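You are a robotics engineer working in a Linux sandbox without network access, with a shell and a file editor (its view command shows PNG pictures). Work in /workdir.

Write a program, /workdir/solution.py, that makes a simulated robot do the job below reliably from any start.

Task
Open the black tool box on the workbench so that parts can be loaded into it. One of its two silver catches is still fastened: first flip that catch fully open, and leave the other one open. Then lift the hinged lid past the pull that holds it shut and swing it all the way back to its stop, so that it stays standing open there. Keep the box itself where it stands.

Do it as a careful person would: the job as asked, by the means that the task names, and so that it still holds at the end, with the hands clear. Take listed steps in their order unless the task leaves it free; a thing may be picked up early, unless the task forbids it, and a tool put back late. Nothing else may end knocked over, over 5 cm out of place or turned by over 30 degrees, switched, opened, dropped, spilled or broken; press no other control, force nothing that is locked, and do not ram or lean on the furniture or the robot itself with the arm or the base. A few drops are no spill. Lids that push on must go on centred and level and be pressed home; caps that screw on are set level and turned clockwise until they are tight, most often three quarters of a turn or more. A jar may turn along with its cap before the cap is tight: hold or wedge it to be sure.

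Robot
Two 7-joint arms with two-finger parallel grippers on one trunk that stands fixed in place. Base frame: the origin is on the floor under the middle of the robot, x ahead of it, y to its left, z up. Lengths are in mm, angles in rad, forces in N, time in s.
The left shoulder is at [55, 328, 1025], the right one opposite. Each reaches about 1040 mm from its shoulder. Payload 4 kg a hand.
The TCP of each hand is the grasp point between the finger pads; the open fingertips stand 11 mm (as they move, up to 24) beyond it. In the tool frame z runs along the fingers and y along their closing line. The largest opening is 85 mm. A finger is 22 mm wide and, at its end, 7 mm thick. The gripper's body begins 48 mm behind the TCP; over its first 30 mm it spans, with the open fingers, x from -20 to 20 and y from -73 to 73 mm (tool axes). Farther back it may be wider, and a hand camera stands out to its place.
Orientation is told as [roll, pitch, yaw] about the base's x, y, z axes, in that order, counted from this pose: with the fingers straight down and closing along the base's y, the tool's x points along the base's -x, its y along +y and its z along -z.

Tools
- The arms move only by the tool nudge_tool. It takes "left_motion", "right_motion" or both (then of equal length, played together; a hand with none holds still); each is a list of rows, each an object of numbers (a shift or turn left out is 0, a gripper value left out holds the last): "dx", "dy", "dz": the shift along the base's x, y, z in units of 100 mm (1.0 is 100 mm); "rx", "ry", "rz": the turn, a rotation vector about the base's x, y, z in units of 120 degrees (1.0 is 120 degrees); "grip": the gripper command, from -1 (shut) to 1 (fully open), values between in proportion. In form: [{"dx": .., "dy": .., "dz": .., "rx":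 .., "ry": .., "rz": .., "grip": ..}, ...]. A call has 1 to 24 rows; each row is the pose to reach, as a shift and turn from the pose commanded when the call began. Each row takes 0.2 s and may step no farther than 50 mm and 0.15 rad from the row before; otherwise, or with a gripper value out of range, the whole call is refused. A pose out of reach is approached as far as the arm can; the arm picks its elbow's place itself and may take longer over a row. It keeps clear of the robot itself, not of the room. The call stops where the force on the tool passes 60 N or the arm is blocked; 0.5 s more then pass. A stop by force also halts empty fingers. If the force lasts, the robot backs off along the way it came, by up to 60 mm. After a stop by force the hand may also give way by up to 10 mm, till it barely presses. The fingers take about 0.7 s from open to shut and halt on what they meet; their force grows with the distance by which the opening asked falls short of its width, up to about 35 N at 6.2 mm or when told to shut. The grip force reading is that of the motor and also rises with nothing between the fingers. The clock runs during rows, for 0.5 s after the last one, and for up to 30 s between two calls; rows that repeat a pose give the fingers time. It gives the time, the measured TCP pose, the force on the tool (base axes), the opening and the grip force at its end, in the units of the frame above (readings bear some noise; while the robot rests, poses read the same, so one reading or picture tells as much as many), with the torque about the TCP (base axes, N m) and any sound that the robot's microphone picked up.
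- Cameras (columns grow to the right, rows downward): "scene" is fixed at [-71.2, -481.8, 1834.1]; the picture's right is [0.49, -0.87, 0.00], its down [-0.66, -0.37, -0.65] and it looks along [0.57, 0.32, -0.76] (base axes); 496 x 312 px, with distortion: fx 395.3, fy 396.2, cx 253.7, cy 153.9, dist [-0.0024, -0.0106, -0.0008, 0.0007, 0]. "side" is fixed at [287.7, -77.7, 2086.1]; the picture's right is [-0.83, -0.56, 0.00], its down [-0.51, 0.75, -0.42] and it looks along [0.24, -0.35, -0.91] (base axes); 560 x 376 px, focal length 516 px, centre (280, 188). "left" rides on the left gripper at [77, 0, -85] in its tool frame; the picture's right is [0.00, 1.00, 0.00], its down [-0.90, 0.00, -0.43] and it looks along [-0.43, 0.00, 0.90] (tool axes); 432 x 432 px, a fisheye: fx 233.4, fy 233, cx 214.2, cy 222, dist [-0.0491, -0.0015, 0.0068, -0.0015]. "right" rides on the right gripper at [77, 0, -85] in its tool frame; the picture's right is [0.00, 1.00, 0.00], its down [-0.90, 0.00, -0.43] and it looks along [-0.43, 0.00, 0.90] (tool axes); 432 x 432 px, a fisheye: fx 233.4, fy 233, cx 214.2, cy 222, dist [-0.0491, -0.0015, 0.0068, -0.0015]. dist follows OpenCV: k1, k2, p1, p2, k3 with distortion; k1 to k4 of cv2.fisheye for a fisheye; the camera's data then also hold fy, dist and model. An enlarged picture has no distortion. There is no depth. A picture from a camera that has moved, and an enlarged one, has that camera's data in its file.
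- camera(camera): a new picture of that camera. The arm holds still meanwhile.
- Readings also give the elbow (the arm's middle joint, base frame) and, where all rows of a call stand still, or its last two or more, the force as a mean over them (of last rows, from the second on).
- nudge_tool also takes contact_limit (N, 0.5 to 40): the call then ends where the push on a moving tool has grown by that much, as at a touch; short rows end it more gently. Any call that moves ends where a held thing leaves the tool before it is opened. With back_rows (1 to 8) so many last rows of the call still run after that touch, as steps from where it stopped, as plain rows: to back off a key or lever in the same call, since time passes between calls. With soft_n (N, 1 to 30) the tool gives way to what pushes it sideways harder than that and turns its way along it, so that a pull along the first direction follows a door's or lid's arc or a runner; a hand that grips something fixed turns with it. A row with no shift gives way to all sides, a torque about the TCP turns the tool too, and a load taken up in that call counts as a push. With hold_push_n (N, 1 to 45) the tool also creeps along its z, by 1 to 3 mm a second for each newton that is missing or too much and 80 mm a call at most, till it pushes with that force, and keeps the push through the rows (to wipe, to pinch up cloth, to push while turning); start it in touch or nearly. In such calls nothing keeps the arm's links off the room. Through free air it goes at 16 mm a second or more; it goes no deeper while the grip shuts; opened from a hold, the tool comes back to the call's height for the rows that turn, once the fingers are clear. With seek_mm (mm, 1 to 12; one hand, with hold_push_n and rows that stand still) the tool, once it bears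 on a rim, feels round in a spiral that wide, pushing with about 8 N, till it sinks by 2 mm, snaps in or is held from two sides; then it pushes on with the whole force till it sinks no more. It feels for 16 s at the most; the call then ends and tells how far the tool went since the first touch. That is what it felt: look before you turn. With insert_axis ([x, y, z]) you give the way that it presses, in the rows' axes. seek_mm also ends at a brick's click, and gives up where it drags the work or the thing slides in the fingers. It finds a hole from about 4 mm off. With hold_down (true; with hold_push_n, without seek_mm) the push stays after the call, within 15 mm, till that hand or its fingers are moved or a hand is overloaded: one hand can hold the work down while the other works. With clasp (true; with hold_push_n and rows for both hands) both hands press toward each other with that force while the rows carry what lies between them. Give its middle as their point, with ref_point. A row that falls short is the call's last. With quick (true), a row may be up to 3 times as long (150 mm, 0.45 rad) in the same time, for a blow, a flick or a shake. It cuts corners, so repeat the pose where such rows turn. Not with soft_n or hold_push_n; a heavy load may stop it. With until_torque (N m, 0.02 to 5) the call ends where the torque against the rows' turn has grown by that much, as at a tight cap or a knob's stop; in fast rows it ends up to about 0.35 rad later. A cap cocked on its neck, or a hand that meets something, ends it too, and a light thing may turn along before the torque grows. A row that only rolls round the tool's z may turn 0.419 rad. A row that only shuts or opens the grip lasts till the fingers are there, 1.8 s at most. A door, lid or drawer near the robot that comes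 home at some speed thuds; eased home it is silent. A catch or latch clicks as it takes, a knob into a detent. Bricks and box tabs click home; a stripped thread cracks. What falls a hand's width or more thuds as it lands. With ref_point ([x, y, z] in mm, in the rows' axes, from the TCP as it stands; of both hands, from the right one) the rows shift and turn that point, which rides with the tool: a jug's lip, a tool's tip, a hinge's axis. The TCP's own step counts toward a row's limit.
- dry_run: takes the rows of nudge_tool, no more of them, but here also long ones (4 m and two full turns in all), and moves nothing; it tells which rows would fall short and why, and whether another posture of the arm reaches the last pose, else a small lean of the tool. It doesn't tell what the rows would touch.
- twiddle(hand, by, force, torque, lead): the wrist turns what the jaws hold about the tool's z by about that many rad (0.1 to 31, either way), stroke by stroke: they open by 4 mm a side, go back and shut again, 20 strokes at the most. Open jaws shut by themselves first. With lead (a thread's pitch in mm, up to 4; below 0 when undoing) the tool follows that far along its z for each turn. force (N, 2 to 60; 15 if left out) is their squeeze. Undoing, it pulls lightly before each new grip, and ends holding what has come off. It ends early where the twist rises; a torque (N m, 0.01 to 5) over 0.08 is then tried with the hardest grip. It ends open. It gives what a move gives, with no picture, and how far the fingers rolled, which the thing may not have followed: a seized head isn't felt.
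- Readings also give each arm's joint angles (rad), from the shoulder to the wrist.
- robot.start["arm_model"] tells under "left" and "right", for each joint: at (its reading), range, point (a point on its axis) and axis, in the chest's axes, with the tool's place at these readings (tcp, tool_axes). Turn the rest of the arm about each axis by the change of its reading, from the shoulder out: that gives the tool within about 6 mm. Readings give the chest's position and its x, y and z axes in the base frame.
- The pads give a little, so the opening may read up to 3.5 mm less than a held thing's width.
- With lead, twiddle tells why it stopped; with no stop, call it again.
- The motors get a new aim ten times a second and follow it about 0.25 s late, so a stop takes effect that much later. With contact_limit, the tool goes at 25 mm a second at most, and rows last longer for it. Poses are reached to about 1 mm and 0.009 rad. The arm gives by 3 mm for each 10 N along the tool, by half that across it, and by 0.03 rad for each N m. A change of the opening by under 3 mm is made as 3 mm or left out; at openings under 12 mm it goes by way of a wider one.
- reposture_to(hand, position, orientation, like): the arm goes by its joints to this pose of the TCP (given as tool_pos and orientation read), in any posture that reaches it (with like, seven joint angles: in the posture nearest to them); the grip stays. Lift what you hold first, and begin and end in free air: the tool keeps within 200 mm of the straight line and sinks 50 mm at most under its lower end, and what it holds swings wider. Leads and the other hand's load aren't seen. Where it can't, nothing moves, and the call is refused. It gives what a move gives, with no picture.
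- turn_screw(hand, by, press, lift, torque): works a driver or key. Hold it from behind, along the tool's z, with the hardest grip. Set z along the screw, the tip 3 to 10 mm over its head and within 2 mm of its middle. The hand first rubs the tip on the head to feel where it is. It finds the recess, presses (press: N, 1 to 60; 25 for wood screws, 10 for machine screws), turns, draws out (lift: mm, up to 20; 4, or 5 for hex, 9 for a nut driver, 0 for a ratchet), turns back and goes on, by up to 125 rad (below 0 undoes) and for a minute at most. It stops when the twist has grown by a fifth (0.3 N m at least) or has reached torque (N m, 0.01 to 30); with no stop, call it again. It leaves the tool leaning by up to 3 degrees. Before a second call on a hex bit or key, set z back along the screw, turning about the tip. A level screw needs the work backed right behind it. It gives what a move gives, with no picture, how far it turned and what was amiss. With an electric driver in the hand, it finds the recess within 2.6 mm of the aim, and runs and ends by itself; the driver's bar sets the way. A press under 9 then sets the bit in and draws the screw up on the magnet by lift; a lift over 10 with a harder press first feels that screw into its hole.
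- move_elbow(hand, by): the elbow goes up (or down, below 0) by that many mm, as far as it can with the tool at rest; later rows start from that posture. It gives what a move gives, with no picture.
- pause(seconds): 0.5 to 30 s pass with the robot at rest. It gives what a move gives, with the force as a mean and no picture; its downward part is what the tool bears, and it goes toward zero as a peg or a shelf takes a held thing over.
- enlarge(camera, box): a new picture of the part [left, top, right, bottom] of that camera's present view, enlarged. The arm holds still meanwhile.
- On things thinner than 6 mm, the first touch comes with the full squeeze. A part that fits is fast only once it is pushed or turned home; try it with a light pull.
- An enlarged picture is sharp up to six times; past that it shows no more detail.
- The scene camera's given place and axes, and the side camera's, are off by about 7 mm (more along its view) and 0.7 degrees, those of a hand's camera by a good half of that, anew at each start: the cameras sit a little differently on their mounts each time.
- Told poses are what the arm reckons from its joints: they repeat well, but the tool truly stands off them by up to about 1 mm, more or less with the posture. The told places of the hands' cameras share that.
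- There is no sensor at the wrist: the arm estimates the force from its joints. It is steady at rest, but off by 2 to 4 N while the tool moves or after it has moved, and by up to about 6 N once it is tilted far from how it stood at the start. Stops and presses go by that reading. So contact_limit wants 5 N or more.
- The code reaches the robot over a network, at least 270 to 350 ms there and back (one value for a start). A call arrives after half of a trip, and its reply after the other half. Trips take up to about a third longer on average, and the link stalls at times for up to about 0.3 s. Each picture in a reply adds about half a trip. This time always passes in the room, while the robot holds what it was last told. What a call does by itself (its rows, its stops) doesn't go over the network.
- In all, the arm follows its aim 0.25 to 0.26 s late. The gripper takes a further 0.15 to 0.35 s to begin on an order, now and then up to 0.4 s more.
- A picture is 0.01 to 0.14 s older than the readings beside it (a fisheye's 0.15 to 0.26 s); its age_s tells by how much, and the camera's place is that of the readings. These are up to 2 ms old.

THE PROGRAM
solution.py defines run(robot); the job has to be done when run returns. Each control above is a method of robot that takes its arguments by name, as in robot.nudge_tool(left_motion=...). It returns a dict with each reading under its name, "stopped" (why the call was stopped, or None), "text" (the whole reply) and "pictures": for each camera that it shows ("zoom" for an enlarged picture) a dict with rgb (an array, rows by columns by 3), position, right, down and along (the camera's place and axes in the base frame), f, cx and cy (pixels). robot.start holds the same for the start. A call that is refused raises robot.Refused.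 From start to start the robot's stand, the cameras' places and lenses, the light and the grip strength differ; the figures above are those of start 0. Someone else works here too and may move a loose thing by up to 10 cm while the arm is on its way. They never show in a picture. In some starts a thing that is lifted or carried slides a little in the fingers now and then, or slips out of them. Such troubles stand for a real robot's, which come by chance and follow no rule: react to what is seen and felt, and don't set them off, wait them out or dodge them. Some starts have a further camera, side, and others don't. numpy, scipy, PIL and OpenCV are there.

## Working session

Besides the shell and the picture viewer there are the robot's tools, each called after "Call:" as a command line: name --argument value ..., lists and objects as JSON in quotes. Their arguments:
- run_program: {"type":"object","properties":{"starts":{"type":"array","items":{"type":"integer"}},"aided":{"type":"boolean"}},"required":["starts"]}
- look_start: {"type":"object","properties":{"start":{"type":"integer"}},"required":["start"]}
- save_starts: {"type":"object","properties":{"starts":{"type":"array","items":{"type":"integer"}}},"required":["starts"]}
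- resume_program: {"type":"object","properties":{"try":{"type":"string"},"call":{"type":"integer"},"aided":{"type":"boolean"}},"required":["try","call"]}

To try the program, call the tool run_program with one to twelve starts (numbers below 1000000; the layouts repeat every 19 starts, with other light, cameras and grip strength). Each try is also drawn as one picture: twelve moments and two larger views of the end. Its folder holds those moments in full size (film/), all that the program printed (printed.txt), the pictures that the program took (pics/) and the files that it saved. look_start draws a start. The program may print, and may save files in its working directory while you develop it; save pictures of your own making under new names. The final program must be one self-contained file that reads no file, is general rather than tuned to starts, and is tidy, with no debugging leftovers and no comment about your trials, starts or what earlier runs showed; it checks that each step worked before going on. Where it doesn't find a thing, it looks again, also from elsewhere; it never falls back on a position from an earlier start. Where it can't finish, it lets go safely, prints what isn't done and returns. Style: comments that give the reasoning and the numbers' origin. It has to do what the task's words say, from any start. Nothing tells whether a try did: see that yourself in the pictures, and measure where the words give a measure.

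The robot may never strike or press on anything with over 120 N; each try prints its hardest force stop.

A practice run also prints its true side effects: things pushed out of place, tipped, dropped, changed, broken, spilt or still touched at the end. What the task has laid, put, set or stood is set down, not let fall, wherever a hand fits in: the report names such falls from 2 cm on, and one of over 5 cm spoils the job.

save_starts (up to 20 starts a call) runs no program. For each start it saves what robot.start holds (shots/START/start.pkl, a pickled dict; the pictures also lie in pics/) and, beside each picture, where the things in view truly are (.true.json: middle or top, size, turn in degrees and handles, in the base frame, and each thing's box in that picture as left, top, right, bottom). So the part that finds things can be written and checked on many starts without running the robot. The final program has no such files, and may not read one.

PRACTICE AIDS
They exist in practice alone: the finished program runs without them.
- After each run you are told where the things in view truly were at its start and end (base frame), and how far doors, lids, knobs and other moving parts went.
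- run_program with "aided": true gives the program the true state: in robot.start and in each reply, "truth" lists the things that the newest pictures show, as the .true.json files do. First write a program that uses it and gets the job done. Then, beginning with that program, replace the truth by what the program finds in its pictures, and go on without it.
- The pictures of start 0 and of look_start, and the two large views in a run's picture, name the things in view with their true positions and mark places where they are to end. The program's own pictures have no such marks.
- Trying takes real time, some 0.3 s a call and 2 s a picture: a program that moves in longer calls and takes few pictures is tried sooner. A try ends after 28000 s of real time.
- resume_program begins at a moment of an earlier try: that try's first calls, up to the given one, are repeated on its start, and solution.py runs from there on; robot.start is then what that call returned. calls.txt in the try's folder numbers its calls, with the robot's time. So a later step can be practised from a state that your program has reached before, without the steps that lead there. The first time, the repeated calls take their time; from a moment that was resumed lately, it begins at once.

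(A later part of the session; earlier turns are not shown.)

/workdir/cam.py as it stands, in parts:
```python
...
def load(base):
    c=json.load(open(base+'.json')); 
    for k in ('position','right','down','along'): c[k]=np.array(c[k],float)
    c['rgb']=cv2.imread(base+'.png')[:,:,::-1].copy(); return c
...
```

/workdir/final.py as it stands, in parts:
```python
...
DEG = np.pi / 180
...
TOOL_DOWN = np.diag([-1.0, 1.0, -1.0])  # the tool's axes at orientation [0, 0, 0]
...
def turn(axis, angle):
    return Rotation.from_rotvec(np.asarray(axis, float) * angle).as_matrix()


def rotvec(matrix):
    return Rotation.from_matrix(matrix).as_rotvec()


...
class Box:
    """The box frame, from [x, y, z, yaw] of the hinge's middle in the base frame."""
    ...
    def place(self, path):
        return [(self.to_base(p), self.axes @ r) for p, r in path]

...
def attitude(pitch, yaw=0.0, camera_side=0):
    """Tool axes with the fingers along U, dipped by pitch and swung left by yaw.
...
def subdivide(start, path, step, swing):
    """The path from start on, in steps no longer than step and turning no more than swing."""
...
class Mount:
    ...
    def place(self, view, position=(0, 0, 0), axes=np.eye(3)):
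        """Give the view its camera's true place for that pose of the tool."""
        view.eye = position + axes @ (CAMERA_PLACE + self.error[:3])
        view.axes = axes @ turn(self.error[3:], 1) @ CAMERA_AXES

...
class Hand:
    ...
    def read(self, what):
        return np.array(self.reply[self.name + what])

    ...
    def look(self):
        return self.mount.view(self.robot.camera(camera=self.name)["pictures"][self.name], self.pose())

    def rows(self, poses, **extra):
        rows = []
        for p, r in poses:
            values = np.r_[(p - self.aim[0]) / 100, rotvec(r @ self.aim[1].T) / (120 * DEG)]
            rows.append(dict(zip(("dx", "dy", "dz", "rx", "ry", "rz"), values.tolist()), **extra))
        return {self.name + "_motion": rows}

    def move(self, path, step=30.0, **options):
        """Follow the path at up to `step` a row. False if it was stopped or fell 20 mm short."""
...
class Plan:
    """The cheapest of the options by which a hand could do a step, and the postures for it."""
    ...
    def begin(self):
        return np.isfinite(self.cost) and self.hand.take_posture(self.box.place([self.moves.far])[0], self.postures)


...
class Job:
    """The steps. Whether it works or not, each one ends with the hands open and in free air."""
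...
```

```bash
cd /workdir && sed -n 330,640p final.py
```

```text
        inner, outer = light[:, 1:-9], light[:, 9:-1]
        merit = steepest * np.nan_to_num((outer - inner) / (outer + inner + 40)) * (1 - 0.4 * (steps[5:-5] / reach) ** 2)
        rows, i = np.arange(len(points)), merit.argmax(1) + 1
        before, at, after = (rise[rows, i + d] for d in (-1, 0, 1))
        offsets = steps[i + 4] + 0.25 * (before - after) / np.minimum(before - 2 * at + after, -1e-6)
        return np.where(merit.max(1) > 0.07, offsets, np.inf), pixel


def robust_step(slopes, offsets, scale, pull, prior):
    """The step that explains the offsets, ignoring those far over scale, and its covariance.

    Beforehand the step is believed to be `pull`, with the covariance `prior`.
    """
    found = np.isfinite(offsets)
    slopes, offsets, information = slopes[found], offsets[found], np.linalg.inv(prior)
    step = np.zeros(len(pull))
    for width in (2 * scale, 1.4 * scale, scale, scale):
        # Neighbouring points share their errors, so each counts as if twice as unsure.
        weights = 1 / (1 + ((offsets - slopes @ step) / width) ** 2) ** 2 / (2 * scale) ** 2
        covariance = np.linalg.inv(slopes.T @ (weights[:, None] * slopes) + information)
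        step = covariance @ (slopes.T @ (weights * offsets) + information @ pull)
    return step, covariance


class Mount:
    """Where a hand's camera really sits. It is off by some mm, which the open fingertips reveal."""

    def __init__(self):
        self.error = np.zeros(6)  # shift and turn, in the tool frame
        self.brightest = 0.0

    def place(self, view, position=(0, 0, 0), axes=np.eye(3)):
        """Give the view its camera's true place for that pose of the tool."""
        view.eye = position + axes @ (CAMERA_PLACE + self.error[:3])
        view.axes = axes @ turn(self.error[3:], 1) @ CAMERA_AXES

    def learn(self, picture):
        # The fingers stay put while the room changes behind them, so they stand out best in the
        # brightest that each pixel has been. Only their tips and inner faces border on the room.
        view = View(picture)
        view.light = self.brightest = np.maximum(view.light, self.brightest)
        view.eye, view.axes = CAMERA_PLACE, CAMERA_AXES
        lines = [Outline(pad, view.eye, 0.008) for pad in PADS]
        points, normals = np.vstack([line.points for line in lines]), np.vstack([line.normals for line in lines])
        bare = (points[:, 2] > 10.9) | ((np.abs(points[:, 1]) < 43) & (points[:, 2] > -20))
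        points, normals = points[bare], normals[bare]
        # Try shifts of up to three times the stated error, then refine the best.
        shifts = block(span(12, 1), span(12, 1), span(15, 1.5))
        merit = view.contrast(points - shifts[:, None], 0.7 * normals).mean(1)
        self.error = np.r_[shifts[merit.argmax()], 0, 0, 0]
        prior = np.diag(np.repeat([3.0, 0.25 * DEG], 3) ** 2)
        for reach in (5, 3, 2):
            self.place(view)
            offsets, pixel = view.edges(points, normals, reach)
            slopes = -np.hstack([normals, np.cross(points - view.eye, normals)]) / pixel[:, None]
            self.error += robust_step(slopes, offsets, reach / 3, -self.error, prior)[0]

    def view(self, picture, pose):
        """The view from that pose of the open hand, with the gripper blanked out."""
        self.learn(picture)
        view = View(picture)
        self.place(view)
        for part in GRIPPER:
            view.blank(part)
        self.place(view, *pose)
        return view


def search(views, middles, yaws, margin):
    """The (merit, middle, yaw) at which the plain block is darkest against its surroundings."""
    ends = (-1, 1)
    marks = np.vstack([block(span(0.75, 0.5), ends, ends), block(ends, span(0.875, 0.25), ends),
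                       block(ends, ends, span(0.6, 0.6))])
    faces = np.trunc(marks)  # the two faces that meet at each mark's edge
    found = []
    for yaw in yaws:
        axes = turn(W, yaw)
        merit = 0
        for view in views:
            # An edge is part of the outline where just one of its faces is turned to the camera.
            on_outline = (((view.eye - middles) @ axes)[:, None] * faces > BOX_HALF).sum(-1) == 1
            contrast = view.contrast(middles[:, None] + marks * BOX_HALF @ axes.T, 0.7 * margin * faces @ axes.T)
            merit = merit + (contrast * on_outline).sum(1) / np.maximum(on_outline.sum(1), 1)
        found.append((merit.max() / len(views), middles[merit.argmax()], yaw))
    return max(found, key=lambda entry: entry[0])


def search_near(views, middle, yaw, reach, rise):
    """The shut box's (merit, pose) within reach sideways, rise in height and reach / 4 degrees."""
    middles = middle + block(span(reach, reach / 10), span(reach, reach / 10), span(rise, 20))
    _, middle, yaw = search(views, middles, yaw + span(reach / 4, reach / 24) * DEG, 5 + reach / 12)
    middles = middle + block(span(12, 4), span(12, 4), span(rise / 2, 5))
    merit, middle, yaw = search(views, middles, yaw + span(4, 1) * DEG, 8)
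    return merit, np.r_[middle - turn(W, yaw) @ BOX_MIDDLE, yaw]


def search_room(views):
    """The shut box's (merit, pose) anywhere in the arms' reach, at the heights of work benches."""
    middles = block(np.arange(250, 1200, 25), span(1000, 25), np.arange(750, 1101, 50))
    # Only places that look dark are worth a try.
    dark = [view.sample(view.light, middles[None])[0] < 0.5 * np.nanpercentile(view.light, 90) for view in views]
    if not np.any(dark):
        return 0.0, None
    _, middle, yaw = search(views, middles[np.any(dark, 0)], np.arange(0, 180, 12) * DEG, 22)
    # The block looks the same from behind; the front is the long side that faces the robot.
    if middle @ turn(W, yaw) @ U < 0:
        yaw -= np.pi
    return search_near(views, middle, yaw, 40, 40)


def box_edges(view, state):
    """The visible outline of body and lid: points, normals, and which of them are the lid's."""
    box = Box(state)
    body, lid = (Outline(box.to_base(solid), view.eye) for solid in (BODY, LID @ turn(V, state[4]).T))
    points, normals = np.vstack([lid.points, body.points]), np.vstack([lid.normals, body.normals])
    on_lid = np.arange(len(points)) < len(lid.points)
    seen = ~np.where(on_lid, body.covers(points), lid.covers(points))
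    seen &= np.isfinite(view.sample(view.light, points[None])[0])
    return points[seen], normals[seen], on_lid[seen]


class Tracker:
    """Gathers what the hands' cameras show of the box, as a Kalman filter.

    The state is the box's x, y, z and yaw, the lid's angle, and the tilt that is left in the left
    and in the right camera's mount (0.4 degrees, by the robot's description).
    """

    ENOUGH = 80  # outline points; a view with fewer is credited only with those that it has

    def __init__(self, pose):
        self.state = np.r_[pose, np.zeros(7)]
        self.covariance = np.diag(np.r_[30, 30, 30, 7 * DEG, 0.1 * DEG, [0.4 * DEG] * 6] ** 2)

    @property
    def box(self):
        return Box(self.state)

    @property
    def lid(self):
        return self.state[4]

    def loosened(self, slide, lid=0.0):
        """The covariance if the box may have slid that far since, and the lid turned that far."""
        return self.covariance + np.diag(np.r_[slide, slide, 0.7, slide / 250, lid, np.zeros(6)] ** 2)

    def fit(self, view, hand, guess, prior, reaches):
        """Draw the outline onto the edges, sought ever nearer: (share matched, state, covariance)."""
        tilt = slice(5, 8) if hand.side > 0 else slice(8, 11)
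        position, axes = hand.pose()
        state = guess.copy()
        for reach in reaches:
            hand.mount.place(view, position, axes @ turn(state[tilt], 1))
            points, normals, on_lid = box_edges(view, state)
            if len(points) < self.ENOUGH / 2:
                return 0.0, guess, prior
            offsets, pixel = view.edges(points, normals, reach)
            moment = np.cross(points - state[:3], normals)
            slopes = np.zeros((len(points), 11))
            slopes[:, :5] = np.column_stack([normals, moment @ W, on_lid * (moment @ turn(W, state[3]) @ V)])
            slopes[:, tilt] = -np.cross(points - position, normals) @ axes
            slopes /= pixel[:, None]
            step, covariance = robust_step(slopes, offsets, reach / 2.5, guess - state, prior)
            state += step
        return np.sum(np.abs(offsets - slopes @ step) < 1.5) / max(len(points), self.ENOUGH), state, covariance

    def accept(self, needed, share, state, covariance):
        if share > needed:
            self.state, self.covariance = state, covariance
        return share > needed

    def find_box(self, view, hand, needed=0.6):
        """Find the shut box where it was, or up to 120 mm from there, as someone may have moved it.

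        An outline that has only slipped along the box's length still matches on about half its way,
        so a larger share is needed.
        """
        guess = np.r_[self.state[:4], 0, self.state[5:]]
        kept = self.fit(view, hand, guess, self.loosened(1), (6, 4, 3, 2))
        rise = 40 if self.covariance[2, 2] > 5 ** 2 else 0
        found = search_near([view], self.box.to_base(BOX_MIDDLE), guess[3], 120, rise)[1]
        moved = self.fit(view, hand, np.r_[found, guess[4:]], self.loosened(30), (12, 8, 5, 3, 2))
        return self.accept(needed, *(moved if moved[0] > kept[0] + 0.1 else kept))

    def find_lid(self, view, hand):
        """Find the lid's angle, with the box where it was. An arm may hide a third of the outline."""
        def merit(angle):
            points, normals, _ = box_edges(view, np.r_[self.state[:4], angle])
            return view.contrast(points[None], 5 * normals).sum() / max(len(points), self.ENOUGH)

        guess = self.state.copy()
        guess[4] = max(np.arange(0, LID_STOP + 5 * DEG, 2 * DEG), key=merit)
        return self.accept(0.5, *self.fit(view, hand, guess, self.loosened(1.5, 5 * DEG), (8, 5, 3, 2)))

    def catch_angle(self, view, side):
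        """How far that catch of the shut box is open, in a survey view."""
        box, pivot = self.box, CATCH_PIVOT * [1, side, 1]
        # Fastened, its silver hook lies on the lid and is about three times as bright as the lid.
        hook, beside = (view.sample(view.light, box.to_base(pivot + block((5, 9, 13), across, (CATCH_LENGTH,)))[None])
                        for across in (span(12, 6), (-36, -30, 30, 36)))
        if np.median(hook) > 1.7 * np.median(beside):
            return 0.0

        # Else its edges tell. It mirrors the room, so any change of colour across them counts.
        marks = np.vstack([points for points, _ in CATCH_EDGES])
        runs = np.vstack([np.tile(way, (len(points), 1)) for points, way in CATCH_EDGES])
        doubt = block(span(2, 1), span(2, 1), (0,)) @ box.axes.T

        def merit(angle):
            axes = box.axes @ turn(V, -angle)
            points = box.to_base(pivot) + marks @ axes.T
            across = 2 * unit(np.cross(runs @ axes.T, points - view.eye))
            one, other = (view.sample(view.rgb, points + doubt[:, None] + s * across) for s in (-1, 1))
            change = np.nan_to_num(np.linalg.norm(one - other, axis=-1))
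            return (change / (change + 25)).mean(1).max()

        return max(np.linspace(0, CATCH_STOP, 31), key=merit)


# ---------------------------------------------------------------------------------------- arms

class Kinematics:
    """An arm's joints as the robot describes them. Works on many postures (rows of q) at once."""

    def __init__(self, start, name):
        model = start["arm_model"][name]
        chest, axes = np.array(start["chest position"]), np.array(start["chest axes"])
        self.at, self.limits = np.array(model["at"]), np.array(model["range"])
        self.points = chest + np.array(model["point"]) @ axes
        self.axes = unit(np.array(model["axis"]) @ axes)
        self.tcp = chest + np.array(model["tcp"]) @ axes
        self.tool = (np.array(model["tool_axes"]) @ axes).T

    def forward(self, q):
        """The TCP, the tool's axes, and a point and the axis of each joint."""
        r, t = np.tile(np.eye(3), (len(q), 1, 1)), np.zeros((len(q), 3))
        points, axes = [], []
        for i in range(7):
            points.append(r @ self.points[i] + t)
            axes.append(r @ self.axes[i])
            r = r @ turn(self.axes[i], q[:, i, None] - self.at[i])
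            t = points[-1] - r @ self.points[i]
        return r @ self.tcp + t, r @ self.tool, np.stack(points, 1), np.stack(axes, 1)

    def solve(self, pose, q, steps):
        """Damped least squares toward the pose: postures, errors (300 mm count as 1 rad), joints."""
        for _ in range(steps):
            tcp, r, points, axes = self.forward(q)
            error = np.hstack([(pose[0] - tcp) / 300, rotvec(pose[1] @ r.transpose(0, 2, 1))])
            slopes = np.concatenate([np.cross(axes, tcp[:, None] - points) / 300, axes], 2)
            normal = slopes.transpose(0, 2, 1) @ slopes + 0.002 * np.eye(6)
            dq = (slopes @ np.linalg.solve(normal, error[..., None]))[..., 0]
            dq /= np.maximum(1, np.abs(dq).max(1, keepdims=True) / 0.4)
            q = np.clip(q + dq, *self.limits.T)
        return q, np.linalg.norm(error, axis=1), points

    def rate(self, box, route, present):
        """The postures from which the arm can follow the route, best first, and the best one's cost."""
        poses = box.place(route)
        poses = poses[:1] + subdivide(poses[0], poses[1:], 40, 0.15)
        seeds = np.random.default_rng(0).uniform(*(0.7 * self.limits.T), (80, 7))
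        first, error, _ = self.solve(poses[0], seeds, 30)
        first = q = first[error < 0.003]
        if not len(first):
            return first, np.inf
        worst, travel = np.zeros(len(q)), np.zeros(len(q))
        for pose in poses:
            last = q
            q, error, points = self.solve(pose, q, 4)
            travel += np.abs(q - last).sum(1)
            # Stay off the joints' limits and off a straight elbow.
            margin = np.minimum(q - self.limits[:, 0], self.limits[:, 1] - q)
            margin[:, 3] = np.minimum(margin[:, 3], q[:, 3] - 0.3)
            cost = 4 * np.exp(-margin / 0.2).sum(1) + np.where(error > 0.01, np.inf, 0)
            # The robot does not keep its links off the room. So keep the elbow high, and the forearm
            # 130 mm from the space round the box where tools stand, up to 240 mm high.
            shoulder, elbow, wrist = points[:, 1], points[:, 3], points[:, 5]
            cost += np.maximum(0, shoulder[:, 2] + 250 - elbow[:, 2]) / 100
            limb = box.from_base(np.linspace(elbow, wrist, 5))
            room = np.max([-340 - limb[..., 0], 330 - np.abs(limb[..., 1]), limb[..., 2] - BENCH - 240], 0)
            cost += np.maximum(0, 130 - room.min(0)) / 25
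            worst = np.maximum(worst, cost)
        total = worst + 0.15 * (travel + np.abs(first - present)[:, :6].sum(1))
        return first[np.argsort(total)[:np.isfinite(total).sum()]], total.min()


class Hand:
    """One arm with its gripper and camera. Poses are in the base frame."""

    def __init__(self, robot, name):
        self.robot, self.name, self.side = robot, name, SIDE[name]
        self.kinematics = Kinematics(robot.start, name)
        self.mount = Mount()
        self.mount.learn(robot.start["pictures"][name])
        self.reply = robot.start
        self.aim = self.home = self.pose()  # aim is the pose last commanded, which rows count from
        self.home_joints = self.read("_joint angles")

    def read(self, what):
        return np.array(self.reply[self.name + what])

    def pose(self):
        return self.read("_tool_pos"), Rotation.from_euler("xyz", self.read("_orientation")).as_matrix() @ TOOL_DOWN

    def look(self):
        return self.mount.view(self.robot.camera(camera=self.name)["pictures"][self.name], self.pose())

    def rows(self, poses, **extra):
        rows = []
        for p, r in poses:
            values = np.r_[(p - self.aim[0]) / 100, rotvec(r @ self.aim[1].T) / (120 * DEG)]
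```

```bash
cd /workdir && sed -n 640,960p final.py; cat f15.py; cat runs/014_start1/calls.txt
```

```text
            values = np.r_[(p - self.aim[0]) / 100, rotvec(r @ self.aim[1].T) / (120 * DEG)]
            rows.append(dict(zip(("dx", "dy", "dz", "rx", "ry", "rz"), values.tolist()), **extra))
        return {self.name + "_motion": rows}

    def move(self, path, step=30.0, **options):
        """Follow the path at up to `step` a row. False if it was stopped or fell 20 mm short."""
        poses = subdivide(self.aim, path, step, min(0.12, step / 60))
        for i in range(0, len(poses), 24):
            part = poses[i:i + 24]
            self.reply = self.robot.nudge_tool(**self.rows(part), **options)
            if not self.arrived(part[-1]):
                return False
        return True

    def arrived(self, pose):
        there = not self.reply["stopped"] and np.linalg.norm(self.pose()[0] - pose[0]) < 20
        self.aim = pose if there else self.pose()
        return there

    def grip(self, gap):
        """Ask for that opening and give the one reached."""
        self.reply = self.robot.nudge_tool(**self.rows([self.aim] * 3, grip=2 * gap / OPEN - 1))
        return float(self.read("_finger_gap"))

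    def take_posture(self, pose, postures):
        """Go to the pose in the best of the postures, or in a lesser one where that is refused."""
        orientation = Rotation.from_matrix(pose[1] @ TOOL_DOWN).as_euler("xyz")
        for joints in postures[::1 + len(postures) // 8]:
            try:
                self.reply = self.robot.reposture_to(hand=self.name, position=pose[0].tolist(),
                                                     orientation=orientation.tolist(), like=joints.tolist())
            except self.robot.Refused:
                continue
            return self.arrived(pose)
        return self.move([pose])

    def rise(self):
        """Go up to 1250 mm, out of the other arm's way and well above a bench and what is on it."""
        position, axes = self.aim
        self.move([(np.r_[position[:2], max(position[2], 1250)], axes)])
        self.home, self.home_joints = self.aim, self.read("_joint angles")

    def at_home(self):
        return np.linalg.norm(self.aim[0] - self.home[0]) < 1

    def go_home(self):
        return self.at_home() or self.take_posture(self.home, [self.home_joints])


class Plan:
    """The cheapest of the options by which a hand could do a step, and the postures for it."""

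    def __init__(self, hand, box, options):
        rated = [(*hand.kinematics.rate(box, moves.route, hand.read("_joint angles")), moves) for moves in options]
        self.postures, self.cost, self.moves = min(rated, key=lambda entry: entry[1])
        self.hand, self.box = hand, box

    def begin(self):
        return np.isfinite(self.cost) and self.hand.take_posture(self.box.place([self.moves.far])[0], self.postures)


# ------------------------------------------------------------------------------------- the job

class Job:
    """The steps. Whether it works or not, each one ends with the hands open and in free air."""

    def __init__(self, robot):
        self.robot = robot
        self.hands = [Hand(robot, name) for name in SIDE]
        self.tracker = None

    def go(self, hand, *path, **options):
        """Move along a path in the box frame, by what is known of the box now."""
        return hand.move(self.tracker.box.place(path), **options)

    def begin_alone(self, box, options):
        """Bring the better placed hand to its far pose, the other one home. Gives its plan, or None."""
        plan, unused = sorted((Plan(hand, box, options) for hand in self.hands), key=lambda p: p.cost)
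        return plan if unused.hand.go_home() and plan.begin() else None

    def room_views(self):
        """Sets of views to search: the fixed cameras', then the hands' own, ahead and to the sides."""
        fixed = [name for name in ("scene", "side") if name in self.robot.start["pictures"]]
        for hand in self.hands:
            hand.go_home()
        yield [View(self.robot.camera(camera=name)["pictures"][name]) for name in fixed]
        for bearing in np.array([0, -45, 45]) * DEG:
            # A survey of a box imagined high over the bench shows the bench from 400 mm outward.
            imagined = Box([800 * np.cos(bearing), 800 * np.sin(bearing), 1100, bearing])
            plan = self.begin_alone(imagined, [SurveyMoves(imagined)])
            if plan:
                yield [plan.hand.look()]

    def survey(self):
        """Look at the shut box where it is thought to be. Gives the view, or None if it is not there."""
        plan = self.begin_alone(self.tracker.box, [SurveyMoves(self.tracker.box)])
        if plan:
            view = plan.hand.look()
            # All of the outline is in view here, so more of it has to match.
            if self.tracker.find_box(view, plan.hand, needed=0.7):
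                return view
        return None

    def find_box(self):
        """A survey view of the box, after a search of the room if need be."""
        view = self.tracker and self.survey()
        if view:
            return view
        for views in self.room_views():
            merit, pose = search_room(views)
            # The box's outline has a contrast of about 0.3.
            if merit > 0.15:
                self.tracker = Tracker(pose)
                view = self.survey()
                if view:
                    return view
        raise Unfinished("I cannot find the tool box, or cannot get to it")

    def approach(self, plan):
        """Go from far to near, with a look at each stage. False, and back at far, if the plan is stale."""
        hand, moves = plan.hand, plan.moves
        way_back = []
        for stage in (moves.far, moves.mid, moves.near):
            fine = self.go(hand, stage, contact_limit=TOUCH)
            # From near, too little of the outline may be in the picture to go by.
            fine = fine and (self.tracker.find_box(hand.look(), hand) or stage is moves.near)
            # The stages leave 20 mm of room or more, so a smaller shift is simply followed.
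            if not fine or self.tracker.box.distance(plan.box) > 20:
                hand.move(way_back)
                return False
            way_back.insert(0, hand.aim)
        return self.go(hand, moves.near)

    def flip_catch(self, side, angle):
        """True if the catch stayed in the fingers all the way to its stop."""
        plan = self.begin_alone(self.tracker.box, [CatchMoves(side, pitch * DEG, angle) for pitch in (38, 45, 55, 65)])
        if not plan or not self.approach(plan):
            return False
        hand, moves = plan.hand, plan.moves

        def holds():  # the opening may read up to 3.5 mm under the width
            return abs(hand.grip(0) - CATCH_WIDTH) < 5

        hand.grip(CATCH_WIDTH + 20)
        flipped = (self.go(hand, moves.grasp, step=8, contact_limit=TOUCH) and holds()
                   and self.go(hand, *moves.arc, step=8) and holds())
        hand.grip(CATCH_WIDTH + 26)
        hand.move([moves.off(hand.aim)], step=10)
        hand.grip(OPEN)
        self.go(hand, moves.mid, moves.far)
        return flipped

    def open_catches(self):
        """Flip what is not open, till a survey shows both catches open."""
        doubtful = None  # a catch that was not held to its stop
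        for tries_left in range(TRIES, -1, -1):
            view = self.find_box()
            angles = {side: self.tracker.catch_angle(view, side) for side in SIDE.values()}
            side = min(angles, key=angles.get)
            # From above, an open catch's angle shows to about 8 degrees; the fingers tell the rest.
            if angles[side] > CATCH_STOP - 12 * DEG:
                if not doubtful:
                    return
                side = doubtful
            if tries_left:
                doubtful = None if self.flip_catch(side, angles[side]) else side
        raise Unfinished("a catch is not fully open, so I left the lid shut")

    def see_lid(self, hand):
        """Measure the lid's angle, by a second look from higher up if need be. False if it cannot be told."""
        stand = hand.aim
        found = self.tracker.find_lid(hand.look(), hand)
        if not found:
            found = hand.move([backed(stand, 20, 60)]) and self.tracker.find_lid(hand.look(), hand)
            hand.move([stand])
        return found

    def lid_is_raised(self, hand):
        """Half of the ajar angle counts: from the front, the lid's angle may read 5 degrees low."""
        return self.see_lid(hand) and self.tracker.lid > LID_AJAR / 2

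    def check_lid(self, hand):
        """Measure the lid's angle while no hand is on it. Without that, nothing more can be done safely."""
        if not self.see_lid(hand):
            raise Unfinished("the catches are open, but I cannot see how the lid stands")

    def share_out(self, deeper):
        """Plans for the lifter and the carrier. Each comes from its own side, so the arms do not cross."""
        box, pairs = self.tracker.box, []
        for lifter, carrier in (self.hands, self.hands[::-1]):
            lips = [LipMoves(lifter.side, yaw * DEG, deeper) for yaw in (0, 15, 30)]
            # The rim is free 160 mm from the middle, outside a catch, and at 62, between it and the lip.
            lids = [LidMoves(carrier.side, along, yaw * DEG)
                    for along, yaw in ((160, 0), (160, 12), (160, 25), (62, 12), (62, 25))]
            pairs.append((Plan(lifter, box, lips), Plan(carrier, box, lids)))
        return min(pairs, key=lambda pair: pair[0].cost + pair[1].cost)

    def raise_lid(self, lifting, carrying):
        """Lift the lid past its pull and hand it over. True if it then lies on the carrier's finger."""
        lifter, lip, carrier, lid = lifting.hand, lifting.moves, carrying.hand, carrying.moves
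        # The hand that is still in front of the box makes room first.
        ready = all(plan.begin() for plan in sorted((lifting, carrying), key=lambda p: p.hand.at_home()))
        if not (ready and self.tracker.find_box(carrier.look(), carrier) and self.approach(lifting)):
            return False

        lifter.grip(0)
        way_out = [lip.near]
        if self.go(lifter, lip.under, step=5, contact_limit=TOUCH):
            way_out = [lip.under, lip.near]
            if self.go(lifter, *lip.arc, step=4) and self.lid_is_raised(carrier):
                # Six degrees more take the lip 20 mm off the lifter's tip.
                if (self.go(carrier, lid.near) and self.go(carrier, lid.inside, step=8, contact_limit=TOUCH)
                        and self.go(carrier, *lid.push(LID_AJAR, LID_AJAR + 6 * DEG), step=4)):
                    self.go(lifter, lip.clear, step=10)
                    self.go(lifter, lip.park)
                    lifter.grip(OPEN)
                    if self.lid_is_raised(lifter):
                        return True
                    self.lower_lid(carrier, lid, LID_AJAR)
                    return False
                self.go(carrier, lid.near, lid.far, step=10)
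        self.go(lifter, *way_out, step=4)
        self.go(lifter, lip.mid, lip.far)
        lifter.grip(OPEN)
        return False

    def lower_lid(self, carrier, lid, angle):
        """Sink the finger to 5 degrees, where it still fits, and draw it out: a lid on it is let down."""
        way_down = lid.push(angle, 5 * DEG)
        self.go(carrier, *way_down, backed(way_down[-1], 70), step=8)
        self.go(carrier, lid.far)

    def balance_lid(self, carrier, lid, watcher):
        """Push the lid up till it stays without the finger, else let it down. Ends with its angle measured."""
        start = LID_AJAR + 6 * DEG
        for top in LID_BALANCE + np.arange(TRIES) * 2 * DEG:
            if not self.go(carrier, *lid.push(start, top), step=8):
                break
            start = top
            # The finger drops by 25 mm but stays under the rim; a lid that follows it sinks by 10 degrees.
            self.go(carrier, backed(lid.under_rim(top), 12, -25), step=5)
            if not self.lid_is_raised(watcher):
                break
            if self.tracker.lid > top - 5 * DEG:
                return
        self.lower_lid(carrier, lid, start)
        self.check_lid(watcher)

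    def lay_lid_back(self, carrier, lid, watcher):
        """Carry the standing lid to its stop and take the hand away. Ends with its angle measured."""
        angle = self.tracker.lid
        # Farther back than this, it is already sinking to the stop by its own weight.
        if angle < LID_BALANCE + 6 * DEG:
            grasp = lid.astride(angle)
            if self.go(carrier, backed(grasp, 40), step=10) and self.go(carrier, grasp, step=8, contact_limit=TOUCH):
                carrier.grip(20)
                # The wall is 4 mm thick; empty fingers read 0.
                if 1 < carrier.grip(0) < 10:
                    self.go(carrier, *lid.carry(angle), step=8)
                carrier.grip(40)
            carrier.move([backed(carrier.aim, 100)], step=15)
            carrier.grip(OPEN)
        self.go(carrier, lid.away)
        self.check_lid(watcher)

    def open_lid(self):
        """Open the shut lid; start over, from a new survey, where it stays shut or is let down again."""
        for attempt in range(TRIES):
            if attempt:
                self.open_catches()
            # If the tip slipped off the lip, it goes 2 mm deeper the next time.
            lifting, carrying = self.share_out(2.0 * attempt)
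            if not self.raise_lid(lifting, carrying):
                continue
            team = carrying.hand, carrying.moves, lifting.hand
            self.balance_lid(*team)
            for _ in range(TRIES):
                if self.tracker.lid > LID_AJAR:
                    self.lay_lid_back(*team)
                # From the side, the angle shows to about a degree.
                if self.tracker.lid > LID_STOP - 3 * DEG:
                    return
            if self.tracker.lid > LID_AJAR:
                raise Unfinished("the lid is up, but not at its stop")
        raise Unfinished("the catches are open, but the lid is still shut")


def run(robot):
    job = Job(robot)
    try:
        for hand in job.hands:
            hand.rise()
        job.open_catches()
        job.open_lid()
    except Unfinished as reason:
        print(f"Not done: {reason}.")
    else:
        print(f"Done: both catches are open and the lid stands at {job.tracker.lid / DEG:.0f} degrees.")
exec(open('final.py').read()+open('dl.py').read())
import sys,copy,time
class H:
    def __init__(s,n): s.side=SIDE[n]; s.mount=Mount()
    def pose(s): return s.p
def multi(self,view,hand,slide):
    prior=self.loosened(slide,5*DEG)
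    fits=[self.fit(view,hand,np.r_[self.state[:4],a,self.state[5:]],prior,(8,5,3,2)) for a in np.linspace(0,LID_STOP,22)]
    best=max(fits,key=lambda f:f[0]); other=max([f[0] for f in fits if abs(f[1][4]-best[1][4])>5*DEG])
    return best[1][4]/DEG,best[0],other
rng=np.random.default_rng(1)
for path in sys.argv[1:]:
    D=pickle.load(open(path+'/dump.pkl','rb')); st=D[0]['reply']; hands={n:H(n) for n in SIDE}
    for n in SIDE: hands[n].mount.learn(st['pictures'][n])
    T=Tracker(tstate(st)[:4]); lifter=[e['cam'] for e in D if e['tag']=='lip_mid'][0]
    for d in D:
        if d['cam'] not in SIDE: continue
        h=hands[d['cam']]; h.p=d['pose']; tag=d['tag']
        isbox=tag in('survey','catch_far','catch_mid','catch_near','lid_far','lip_far','lip_mid')
        islid=(tag in('lid_far','ajar') and d['cam']!=lifter) or (tag in('taken','balance','end') and d['cam']==lifter)
        if not (isbox or islid): continue
        v=h.mount.view(d['reply']['pictures'][d['cam']],h.p); t=tstate(d['reply'])
        if isbox: T.find_box(v,h)
        if islid:
            o=f"{path[-1]} {tag:8s} {t[4]/DEG:5.1f}"
            for du,dv in ((0,0),(-5,0),(5,2),(-10,-3)):
                X=copy.deepcopy(T); X.state[:3]+=X.box.axes@[du,dv,0]; t0=time.time()
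                a,s,o2=multi(X,v,h,3); t1=time.time()-t0; X.find_lid(v,h)
                o+=f" | {a:5.1f} {s:.2f}/{o2:.2f} old {X.lid/DEG:5.1f}"
            print(o,f'{t1:.1f}s',flush=True)
1 4.6 s nudge_tool
2 5.0 s camera
3 9.4 s nudge_tool
4 9.8 s camera
```

```bash
cd /workdir && cat lamp.py; ls -R runs/014_start1 | head -40; cat runs/014_start1/printed.txt; ls runs
```

```text
def run(robot):
    job = Job(robot)
    h = job.hands[1]
    for p in ((330, -330, 1400), (520, -150, 1400)):
        yaw = np.arctan2(-680 - p[1], 638 - p[0])
        b = Box([*p, yaw])
        class M: far = (np.zeros(3), attitude(-15 * DEG)); route = [far]
        plan = Plan(h, b, [M]); print(plan.cost, plan.begin()); h.look()
runs/014_start1:
calls.txt
film
film.png
pics
printed.txt
solution.py

runs/014_start1/film:
00_0s.png
01_0s.png
02_0s.png
03_6s.png
04_6s.png
05_6s.png
06_6s.png
07_6s.png
08_6s.png
09_10s.png
10_10s.png
11_10s.png

runs/014_start1/pics:
000_left.json
000_left.png
000_right.json
000_right.png
000_scene.json
000_scene.png
000_side.json
000_side.png
009_right.json
009_right.png
020_right.json
020_right.png
1.3804054691726266 False
3.8911739404502628 False
002_start0
003_start0
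004_start2
005_start2
006_start2
007_start2
008_start0
008_start1
008_start2
009_start3
009_start4
009_start5
009_start6
009_start7
009_start8
010_start19
010_start20
010_start21
011_start0
011_start1
011_start2
012_start3
012_start4
012_start5
013_start3
013_start4
013_start5
014_start1
```

```bash
cd /workdir && cat > lamp2.py <<'EOF'
def run(robot):
    job = Job(robot)
    h = job.hands[1]
    print(h.pose(), h.read("_joint angles"))
    for p in ((330, -330, 1400), (520, -150, 1400)):
        yaw = np.arctan2(-680 - p[1], 638 - p[0])
        b = Box([*p, yaw])
        class M: far = (np.zeros(3), attitude(-15 * DEG)); route = [far]
        plan = Plan(h, b, [M])
        pose = b.place([M.far])[0]
        orientation = Rotation.from_matrix(pose[1] @ TOOL_DOWN).as_euler("xyz")
        print(orientation, len(plan.postures))
        for joints in plan.postures[::1 + len(plan.postures) // 3]:
            try:
                r = robot.reposture_to(hand=h.name, position=pose[0].tolist(), orientation=orientation.tolist(), like=joints.tolist())
                print('ok'); break
            except robot.Refused as e:
                print(np.round(joints, 2), e)
        print(plan.begin(), h.reply['text'][:600])
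        h.look()
EOF
cat final.py lamp2.py > solution.py
```

```text
(no output)
```

Call:
run_program --starts '[1]' --aided true

```text
start 1: the program ran to its end; ended at 12 s after 25 calls; force stops 0; side effects: none; picture: runs/015_start1/film.png
truly, at the start (base frame, mm): tool box right catch middle [821.0, -58.0, 953.0], turned to -0.0 degrees (shut 0.0, open 90.0); tool box lid middle [820.0, 98.0, 970.0], turned to -0.0 degrees (shut 0.0, open 105.0); drill direction switch middle [437.0, 304.0, 964.0], slid to 4.0 (shut -4.0, open 4.0); cordless drill middle [439.0, 312.0, 936.0], turned 45.0 degrees; drill trigger middle [454.0, 327.0, 952.0], slid to -0.0 (shut 0.0, open 9.0); drill chuck middle [507.0, 380.0, 996.0], turned to -0.0 degrees (shut 0.0, open 360.0)
truly, at the end (base frame, mm): tool box right catch middle [821.0, -58.0, 953.0], turned to -0.0 degrees (shut 0.0, open 90.0); tool box lid middle [820.0, 98.0, 970.0], turned to -0.0 degrees (shut 0.0, open 105.0); drill direction switch middle [437.0, 304.0, 964.0], slid to 4.0 (shut -4.0, open 4.0); cordless drill middle [439.0, 312.0, 936.0], turned 45.0 degrees; drill trigger middle [454.0, 327.0, 952.0], slid to -0.0 (shut 0.0, open 9.0); drill chuck middle [507.0, 380.0, 996.0], turned to -0.0 degrees (shut 0.0, open 360.0)
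truly, parts that move: tool box right catch turns from 0 (shut) to 90 (open) degrees: -0 at the start, -0 to -0 on the way, -0 at the end; tool box lid turns from 0 (shut) to 105 (open) degrees: -0 at the start, -0 to -0 on the way, -0 at the end; drill direction switch slides from -4 (shut) to 4 (open) mm: 4 at the start, 4 to 4 on the way, 4 at the end; drill trigger slides from 0 (shut) to 9 (open) mm: -0 at the start, -0 to -0 on the way, -0 at the end; drill chuck turns from 0 (shut) to 360 (open) degrees: -0 at the start, -0 to -0 on the way, -0 at the end
(array([ 353.2, -129.2, 1271.5]), array([[-0.999996  , -0.00199599, -0.00200399],
       [-0.00199999,  0.99999601,  0.00199599],
       [ 0.002     ,  0.00199999, -0.999996  ]])) [ 0.45   0.188 -0.209  0.915  0.042  2.042  2.506]
[ 3.14159265  1.30899694 -0.84914148] 49
[-0.68 -0.78 -0.96  2.07  1.26  0.99 -1.73] it found no way there; nothing moved
[-1.34 -1.33 -0.46  2.09 -0.5   0.43 -0.08] it found no way there; nothing moved
[-0.14 -0.31 -1.04  2.08 -1.62 -1.72  1.26] it found no way there; nothing moved
False time_s: 5.4
left_tool_pos: [346.1, 147.3, 1250.2]
left_orientation: [0.001, 0.002, -0.002]
left_force: [-0.1, -0.1, 0.1]
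left_wrist_torque: [0.06, -0.05, 0.01]
left_finger_gap: 85.3
left_gripper_force: 0.1
left_joint angles: [0.483, 0.119, -0.101, 1.072, 0.014, 1.955, 2.564]
left_elbow: [106.1, 312.0, 1443.2]
right_tool_pos: [352.4, -130.3, 1271.6]
right_orientation: [-0.011, 0.006, 0.01]
right_force: [1.1, -0.9, -0.4]
right_wrist_torque: [0.23, 0.2, -0.05]
right_finger_gap: 85.3
right_gripper_force: 0.0
right_joint angles: [0.606, 0.185, 0.009, 0.916, 0.003, 2.053, 2.557]
right_elbow: [126.1,
[ 3.14159265  1.30899694 -1.35172786] 43
[-2.17 -1.43 -0.28  0.76 -0.62  1.65 -0.63] it found no way there; nothing moved
[ 1.26  1.15  1.78  0.8   0.48  1.6  -1.11] it found no way there; nothing moved
[-1.95 -1.   -1.82  0.75 -2.26 -1.71  1.88] it found no way there; nothing moved
False time_s: 11.4
left_tool_pos: [346.1, 147.4, 1250.2]
left_orientation: [0.001, 0.002, -0.002]
left_force: [0.0, -0.2, 0.1]
left_wrist_torque: [0.07, -0.05, 0.0]
left_finger_gap: 85.3
left_gripper_force: 0.0
left_joint angles: [0.483, 0.117, -0.101, 1.073, 0.014, 1.953, 2.564]
left_elbow: [106.1, 312.0, 1443.2]
right_tool_pos: [352.8, -130.2, 1270.1]
right_orientation: [-0.01, 0.007, 0.011]
right_force: [1.3, -2.5, -0.7]
right_wrist_torque: [0.42, 0.19, -0.02]
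right_finger_gap: 85.3
right_gripper_force: 0.1
right_joint angles: [0.606, 0.183, 0.007, 0.92, 0.005, 2.049, 2.555]
right_elbow: [125.8,
```

```bash
cd /workdir && cat > lamp2.py <<'EOF'
def run(robot):
    job = Job(robot)
    h = job.hands[1]
    for p in ((330, -330, 1400),):
        yaw = np.arctan2(-680 - p[1], 638 - p[0])
        b = Box([*p, yaw])
        class M: far = (np.zeros(3), attitude(-15 * DEG)); route = [far]
        pose = b.place([M.far])[0]
        poses = subdivide(h.aim, [pose], 30, 0.12)
        print(len(poses), h.rows(poses[:2]))
        r = robot.dry_run(**h.rows(poses[:24])); print(r['text'])
        print(h.move([pose]), h.reply['stopped'], h.reply['text'][500:])
EOF
cat final.py lamp2.py > solution.py
```

```text
(no output)
```

Call:
run_program --starts '[1]' --aided true

```text
start 1: the program ran to its end; ended at 3 s after 2 calls; force stops 0; side effects: none; picture: runs/016_start1/film.png
truly, at the start (base frame, mm): tool box right catch middle [821.0, -58.0, 953.0], turned to -0.0 degrees (shut 0.0, open 90.0); tool box lid middle [820.0, 98.0, 970.0], turned to -0.0 degrees (shut 0.0, open 105.0); drill direction switch middle [437.0, 304.0, 964.0], slid to 4.0 (shut -4.0, open 4.0); cordless drill middle [439.0, 312.0, 936.0], turned 45.0 degrees; drill trigger middle [454.0, 327.0, 952.0], slid to -0.0 (shut 0.0, open 9.0); drill chuck middle [507.0, 380.0, 996.0], turned to -0.0 degrees (shut 0.0, open 360.0)
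truly, at the end (base frame, mm): tool box right catch middle [821.0, -58.0, 953.0], turned to -0.0 degrees (shut 0.0, open 90.0); tool box lid middle [820.0, 98.0, 970.0], turned to -0.0 degrees (shut 0.0, open 105.0); drill direction switch middle [437.0, 304.0, 964.0], slid to 4.0 (shut -4.0, open 4.0); cordless drill middle [439.0, 312.0, 936.0], turned 45.0 degrees; drill trigger middle [454.0, 327.0, 952.0], slid to -0.0 (shut 0.0, open 9.0); drill chuck middle [507.0, 380.0, 996.0], turned to -0.0 degrees (shut 0.0, open 360.0)
truly, parts that move: tool box right catch turns from 0 (shut) to 90 (open) degrees: -0 at the start, -0 to -0 on the way, -0 at the end; tool box lid turns from 0 (shut) to 105 (open) degrees: -0 at the start, -0 to -0 on the way, -0 at the end; drill direction switch slides from -4 (shut) to 4 (open) mm: 4 at the start, 4 to 4 on the way, 4 at the end; drill trigger slides from 0 (shut) to 9 (open) mm: -0 at the start, -0 to -0 on the way, -0 at the end; drill chuck turns from 0 (shut) to 360 (open) degrees: -0 at the start, -0 to -0 on the way, -0 at the end
22 {'right_motion': [{'dx': -0.010545454545454618, 'dy': -0.09127272727272726, 'dz': 0.058409090909090085, 'rx': -0.042698167393487946, 'ry': 0.0192116028314799, 'rz': 0.03280969760882124}, {'dx': -0.021090909090909236, 'dy': -0.1825454545454545, 'dz': 0.11681818181818243, 'rx': -0.08539633478697592, 'ry': 0.03842320566295981, 'rz': 0.06561939521764248}]}
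right hand would fall short: row 1, 2, 3, 4, 5, 6, 7, 8, 9, 10, 11, 12, 13, 14, 15, 16, 17, 18, 19, 20, 21, 22 (row 1: joint 6 at its end (1 is at the shoulder); short by 10.0 mm and 0.105 rad; another posture of the arm reaches the last pose)
False None force: 0.0
right_joint angles: [0.613, 0.183, 0.019, 0.916, 0.002, 2.051, 2.559]
right_elbow: [126.1, -290.1, 1438.0]
right hand out of reach, approached as far as the arm can: row 1 (row 1: joint 6 at its end (1 is at the shoulder); short by 10.0 mm and 0.105 rad)
right joints allow a turn about the tool's z of: [5.585, -0.524]
chest position: [-0.1, -0.1, 1024.7]
chest axes: [[1.0, 0.0, 0.0], [0.0, 1.0, 0.0], [0.0, 0.0, 1.0]]
```

```bash
cd /workdir && ls shots && python3 - <<'EOF'
import pickle,glob,numpy as np
for s in sorted(int(p.split('/')[1]) for p in glob.glob('shots/*/start.pkl')):
    st=pickle.load(open(f'shots/{s}/start.pkl','rb'))
    print(s,s%19,st['left_tool_pos'],np.round(st['left_joint angles'],1).tolist(),st['right_tool_pos'],np.round(st['right_joint angles'],1).tolist(),list(st['pictures']))
print(st['arm_model']['left']['range'])
EOF
```

```text
0
1
10
11
12
13
14
15
16
17
18
2
3
4
5
6
7
8
9
0 0 [373.9, 335.5, 1129.6] [-1.9, -0.4, -1.4, 1.6, -0.4, 1.6, -2.6] [277.7, -366.5, 1250.4] [-1.4, -0.3, -0.8, 1.3, -0.2, 2.0, -2.5] ['scene', 'right', 'left', 'side']
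1 1 [346.1, 147.4, 1250.2] [0.5, 0.1, -0.1, 1.1, 0.0, 2.0, 2.6] [353.2, -129.2, 1271.5] [0.4, 0.2, -0.2, 0.9, 0.0, 2.0, 2.5] ['scene', 'right', 'left', 'side']
2 2 [333.8, 175.5, 1251.3] [0.5, 0.0, 0.0, 1.1, 0.0, 1.9, 2.6] [357.8, -115.8, 1250.7] [0.6, 0.2, -0.0, 1.0, 0.0, 2.0, 2.5] ['scene', 'right', 'left', 'side']
3 3 [373.8, 335.3, 1129.2] [1.4, 0.3, 1.9, 1.6, -0.3, 1.6, -2.7] [300.3, -348.4, 1250.5] [1.5, -0.4, 0.9, 1.3, 0.3, 2.0, 2.6] ['scene', 'right', 'left', 'side']
4 4 [346.0, 149.8, 1250.1] [0.4, 0.1, -0.2, 1.1, 0.0, 2.0, 2.6] [333.2, -175.0, 1251.0] [0.5, 0.1, -0.0, 1.1, 0.0, 1.9, 2.6] ['scene', 'right', 'left', 'side']
5 5 [330.1, 181.0, 1250.8] [0.5, 0.0, -0.0, 1.2, 0.0, 1.9, 2.6] [340.1, -160.3, 1250.6] [0.5, 0.1, -0.0, 1.1, 0.0, 1.9, 2.6] ['scene', 'right', 'left', 'side']
6 6 [374.2, 334.9, 1129.5] [1.9, -0.5, 1.2, 1.6, 0.5, 1.7, 2.5] [309.8, -339.1, 1250.6] [1.5, -0.4, 0.9, 1.3, 0.3, 2.0, 2.7] ['scene', 'right', 'left', 'side']
7 7 [345.1, 151.1, 1250.4] [0.4, 0.1, -0.2, 1.1, 0.0, 2.0, 2.6] [339.0, -162.7, 1250.6] [0.5, 0.1, -0.0, 1.1, 0.0, 1.9, 2.6] ['scene', 'right', 'left', 'side']
8 8 [344.8, 150.7, 1250.7] [0.5, 0.1, -0.1, 1.1, 0.0, 2.0, 2.6] [355.6, -122.6, 1250.5] [0.6, 0.2, -0.0, 1.0, 0.0, 2.0, 2.5] ['scene', 'right', 'left', 'side']
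9 9 [357.9, 115.7, 1250.6] [0.6, 0.2, -0.0, 1.0, 0.0, 2.0, 2.5] [340.1, -159.8, 1250.5] [0.5, 0.1, -0.0, 1.1, 0.0, 2.0, 2.6] ['scene', 'right', 'left', 'side']
10 10 [332.9, 176.2, 1250.1] [0.4, 0.1, -0.1, 1.1, 0.0, 1.9, 2.6] [354.7, -124.4, 1249.8] [0.5, 0.2, -0.1, 1.0, 0.0, 2.0, 2.5] ['scene', 'right', 'left', 'side']
11 11 [346.7, 145.4, 1272.5] [0.5, 0.1, -0.1, 1.0, 0.0, 2.0, 2.6] [360.0, -108.3, 1250.6] [0.6, 0.2, -0.1, 1.0, 0.0, 2.0, 2.5] ['scene', 'right', 'left', 'side']
12 12 [349.8, 138.5, 1250.3] [0.5, 0.1, -0.1, 1.0, 0.0, 2.0, 2.5] [340.5, -160.8, 1250.4] [0.5, 0.1, -0.1, 1.1, 0.0, 1.9, 2.6] ['scene', 'right', 'left', 'side']
13 13 [338.9, 162.9, 1250.5] [0.5, 0.1, -0.1, 1.1, 0.0, 1.9, 2.6] [336.0, -169.9, 1250.5] [0.5, 0.1, 0.0, 1.1, 0.0, 1.9, 2.6] ['scene', 'right', 'left', 'side']
14 14 [326.9, 185.6, 1250.8] [0.5, 0.0, 0.0, 1.2, 0.0, 1.9, 2.7] [362.7, -100.1, 1250.5] [0.6, 0.2, -0.1, 0.9, 0.0, 2.0, 2.5] ['scene', 'right', 'left', 'side']
15 15 [344.0, 150.0, 1250.1] [0.5, 0.1, -0.0, 1.1, 0.0, 1.9, 2.6] [359.0, -113.9, 1250.5] [0.6, 0.2, -0.0, 1.0, 0.0, 2.0, 2.5] ['scene', 'right', 'left', 'side']
16 16 [345.8, 148.2, 1250.6] [0.4, 0.1, -0.2, 1.1, 0.0, 2.0, 2.5] [341.0, -159.9, 1250.5] [0.5, 0.1, -0.0, 1.1, 0.0, 2.0, 2.6] ['scene', 'right', 'left', 'side']
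17 17 [340.1, 161.5, 1250.4] [0.3, 0.1, -0.2, 1.1, 0.0, 1.9, 2.6] [337.2, -167.2, 1250.7] [0.5, 0.1, -0.0, 1.1, 0.0, 1.9, 2.6] ['scene', 'right', 'left', 'side']
18 18 [351.9, 132.2, 1251.3] [0.4, 0.2, -0.2, 1.0, 0.0, 2.0, 2.5] [361.7, -103.6, 1250.6] [0.6, 0.2, -0.1, 1.0, 0.0, 2.0, 2.5] ['scene', 'right', 'left', 'side']
[[-3.05433, 3.05433], [-2.19911, 2.19911], [-3.05433, 3.05433], [0.03491, 2.53073], [-3.05433, 3.05433], [-2.04204, 2.04204], [-3.05433, 3.05433]]
```

```bash
cd /workdir && cat > lamp2.py <<'EOF'
def rp(robot, h, pose, joints):
    orientation = Rotation.from_matrix(pose[1] @ TOOL_DOWN).as_euler("xyz")
    try:
        kw = {} if joints is None else dict(like=np.array(joints).tolist())
        h.reply = robot.reposture_to(hand=h.name, position=pose[0].tolist(), orientation=orientation.tolist(), **kw)
        h.aim = pose
        print('  ok', h.read('_joint angles'), h.reply['time_s']); return True
    except robot.Refused as e:
        print('  ', None if joints is None else np.round(joints, 1), e); return False
def run(robot):
    job = Job(robot)
    h = job.hands[1]
    for p in ((330, -330, 1400), (520, -150, 1400)):
        yaw = np.arctan2(-680 - p[1], 638 - p[0])
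        b = Box([*p, yaw])
        class M: far = (np.zeros(3), attitude(-15 * DEG)); route = [far]
        plan = Plan(h, b, [M])
        pose = b.place([M.far])[0]
        print('direct'); ok = rp(robot, h, pose, plan.postures[0])
        if not ok:
            spin = rotvec(pose[1] @ h.aim[1].T)
            half = ((h.aim[0] + pose[0]) / 2, turn(spin, .5) @ h.aim[1])
            print('half')
            rp(robot, h, half, (h.read('_joint angles') + plan.postures[0]) / 2) or rp(robot, h, half, None)
            for j in plan.postures[::1 + len(plan.postures) // 3]:
                ok = rp(robot, h, pose, j)
                if ok: break
        if not ok: rp(robot, h, pose, None)
        h.look()
EOF
cat final.py lamp2.py > solution.py
```

```text
(no output)
```

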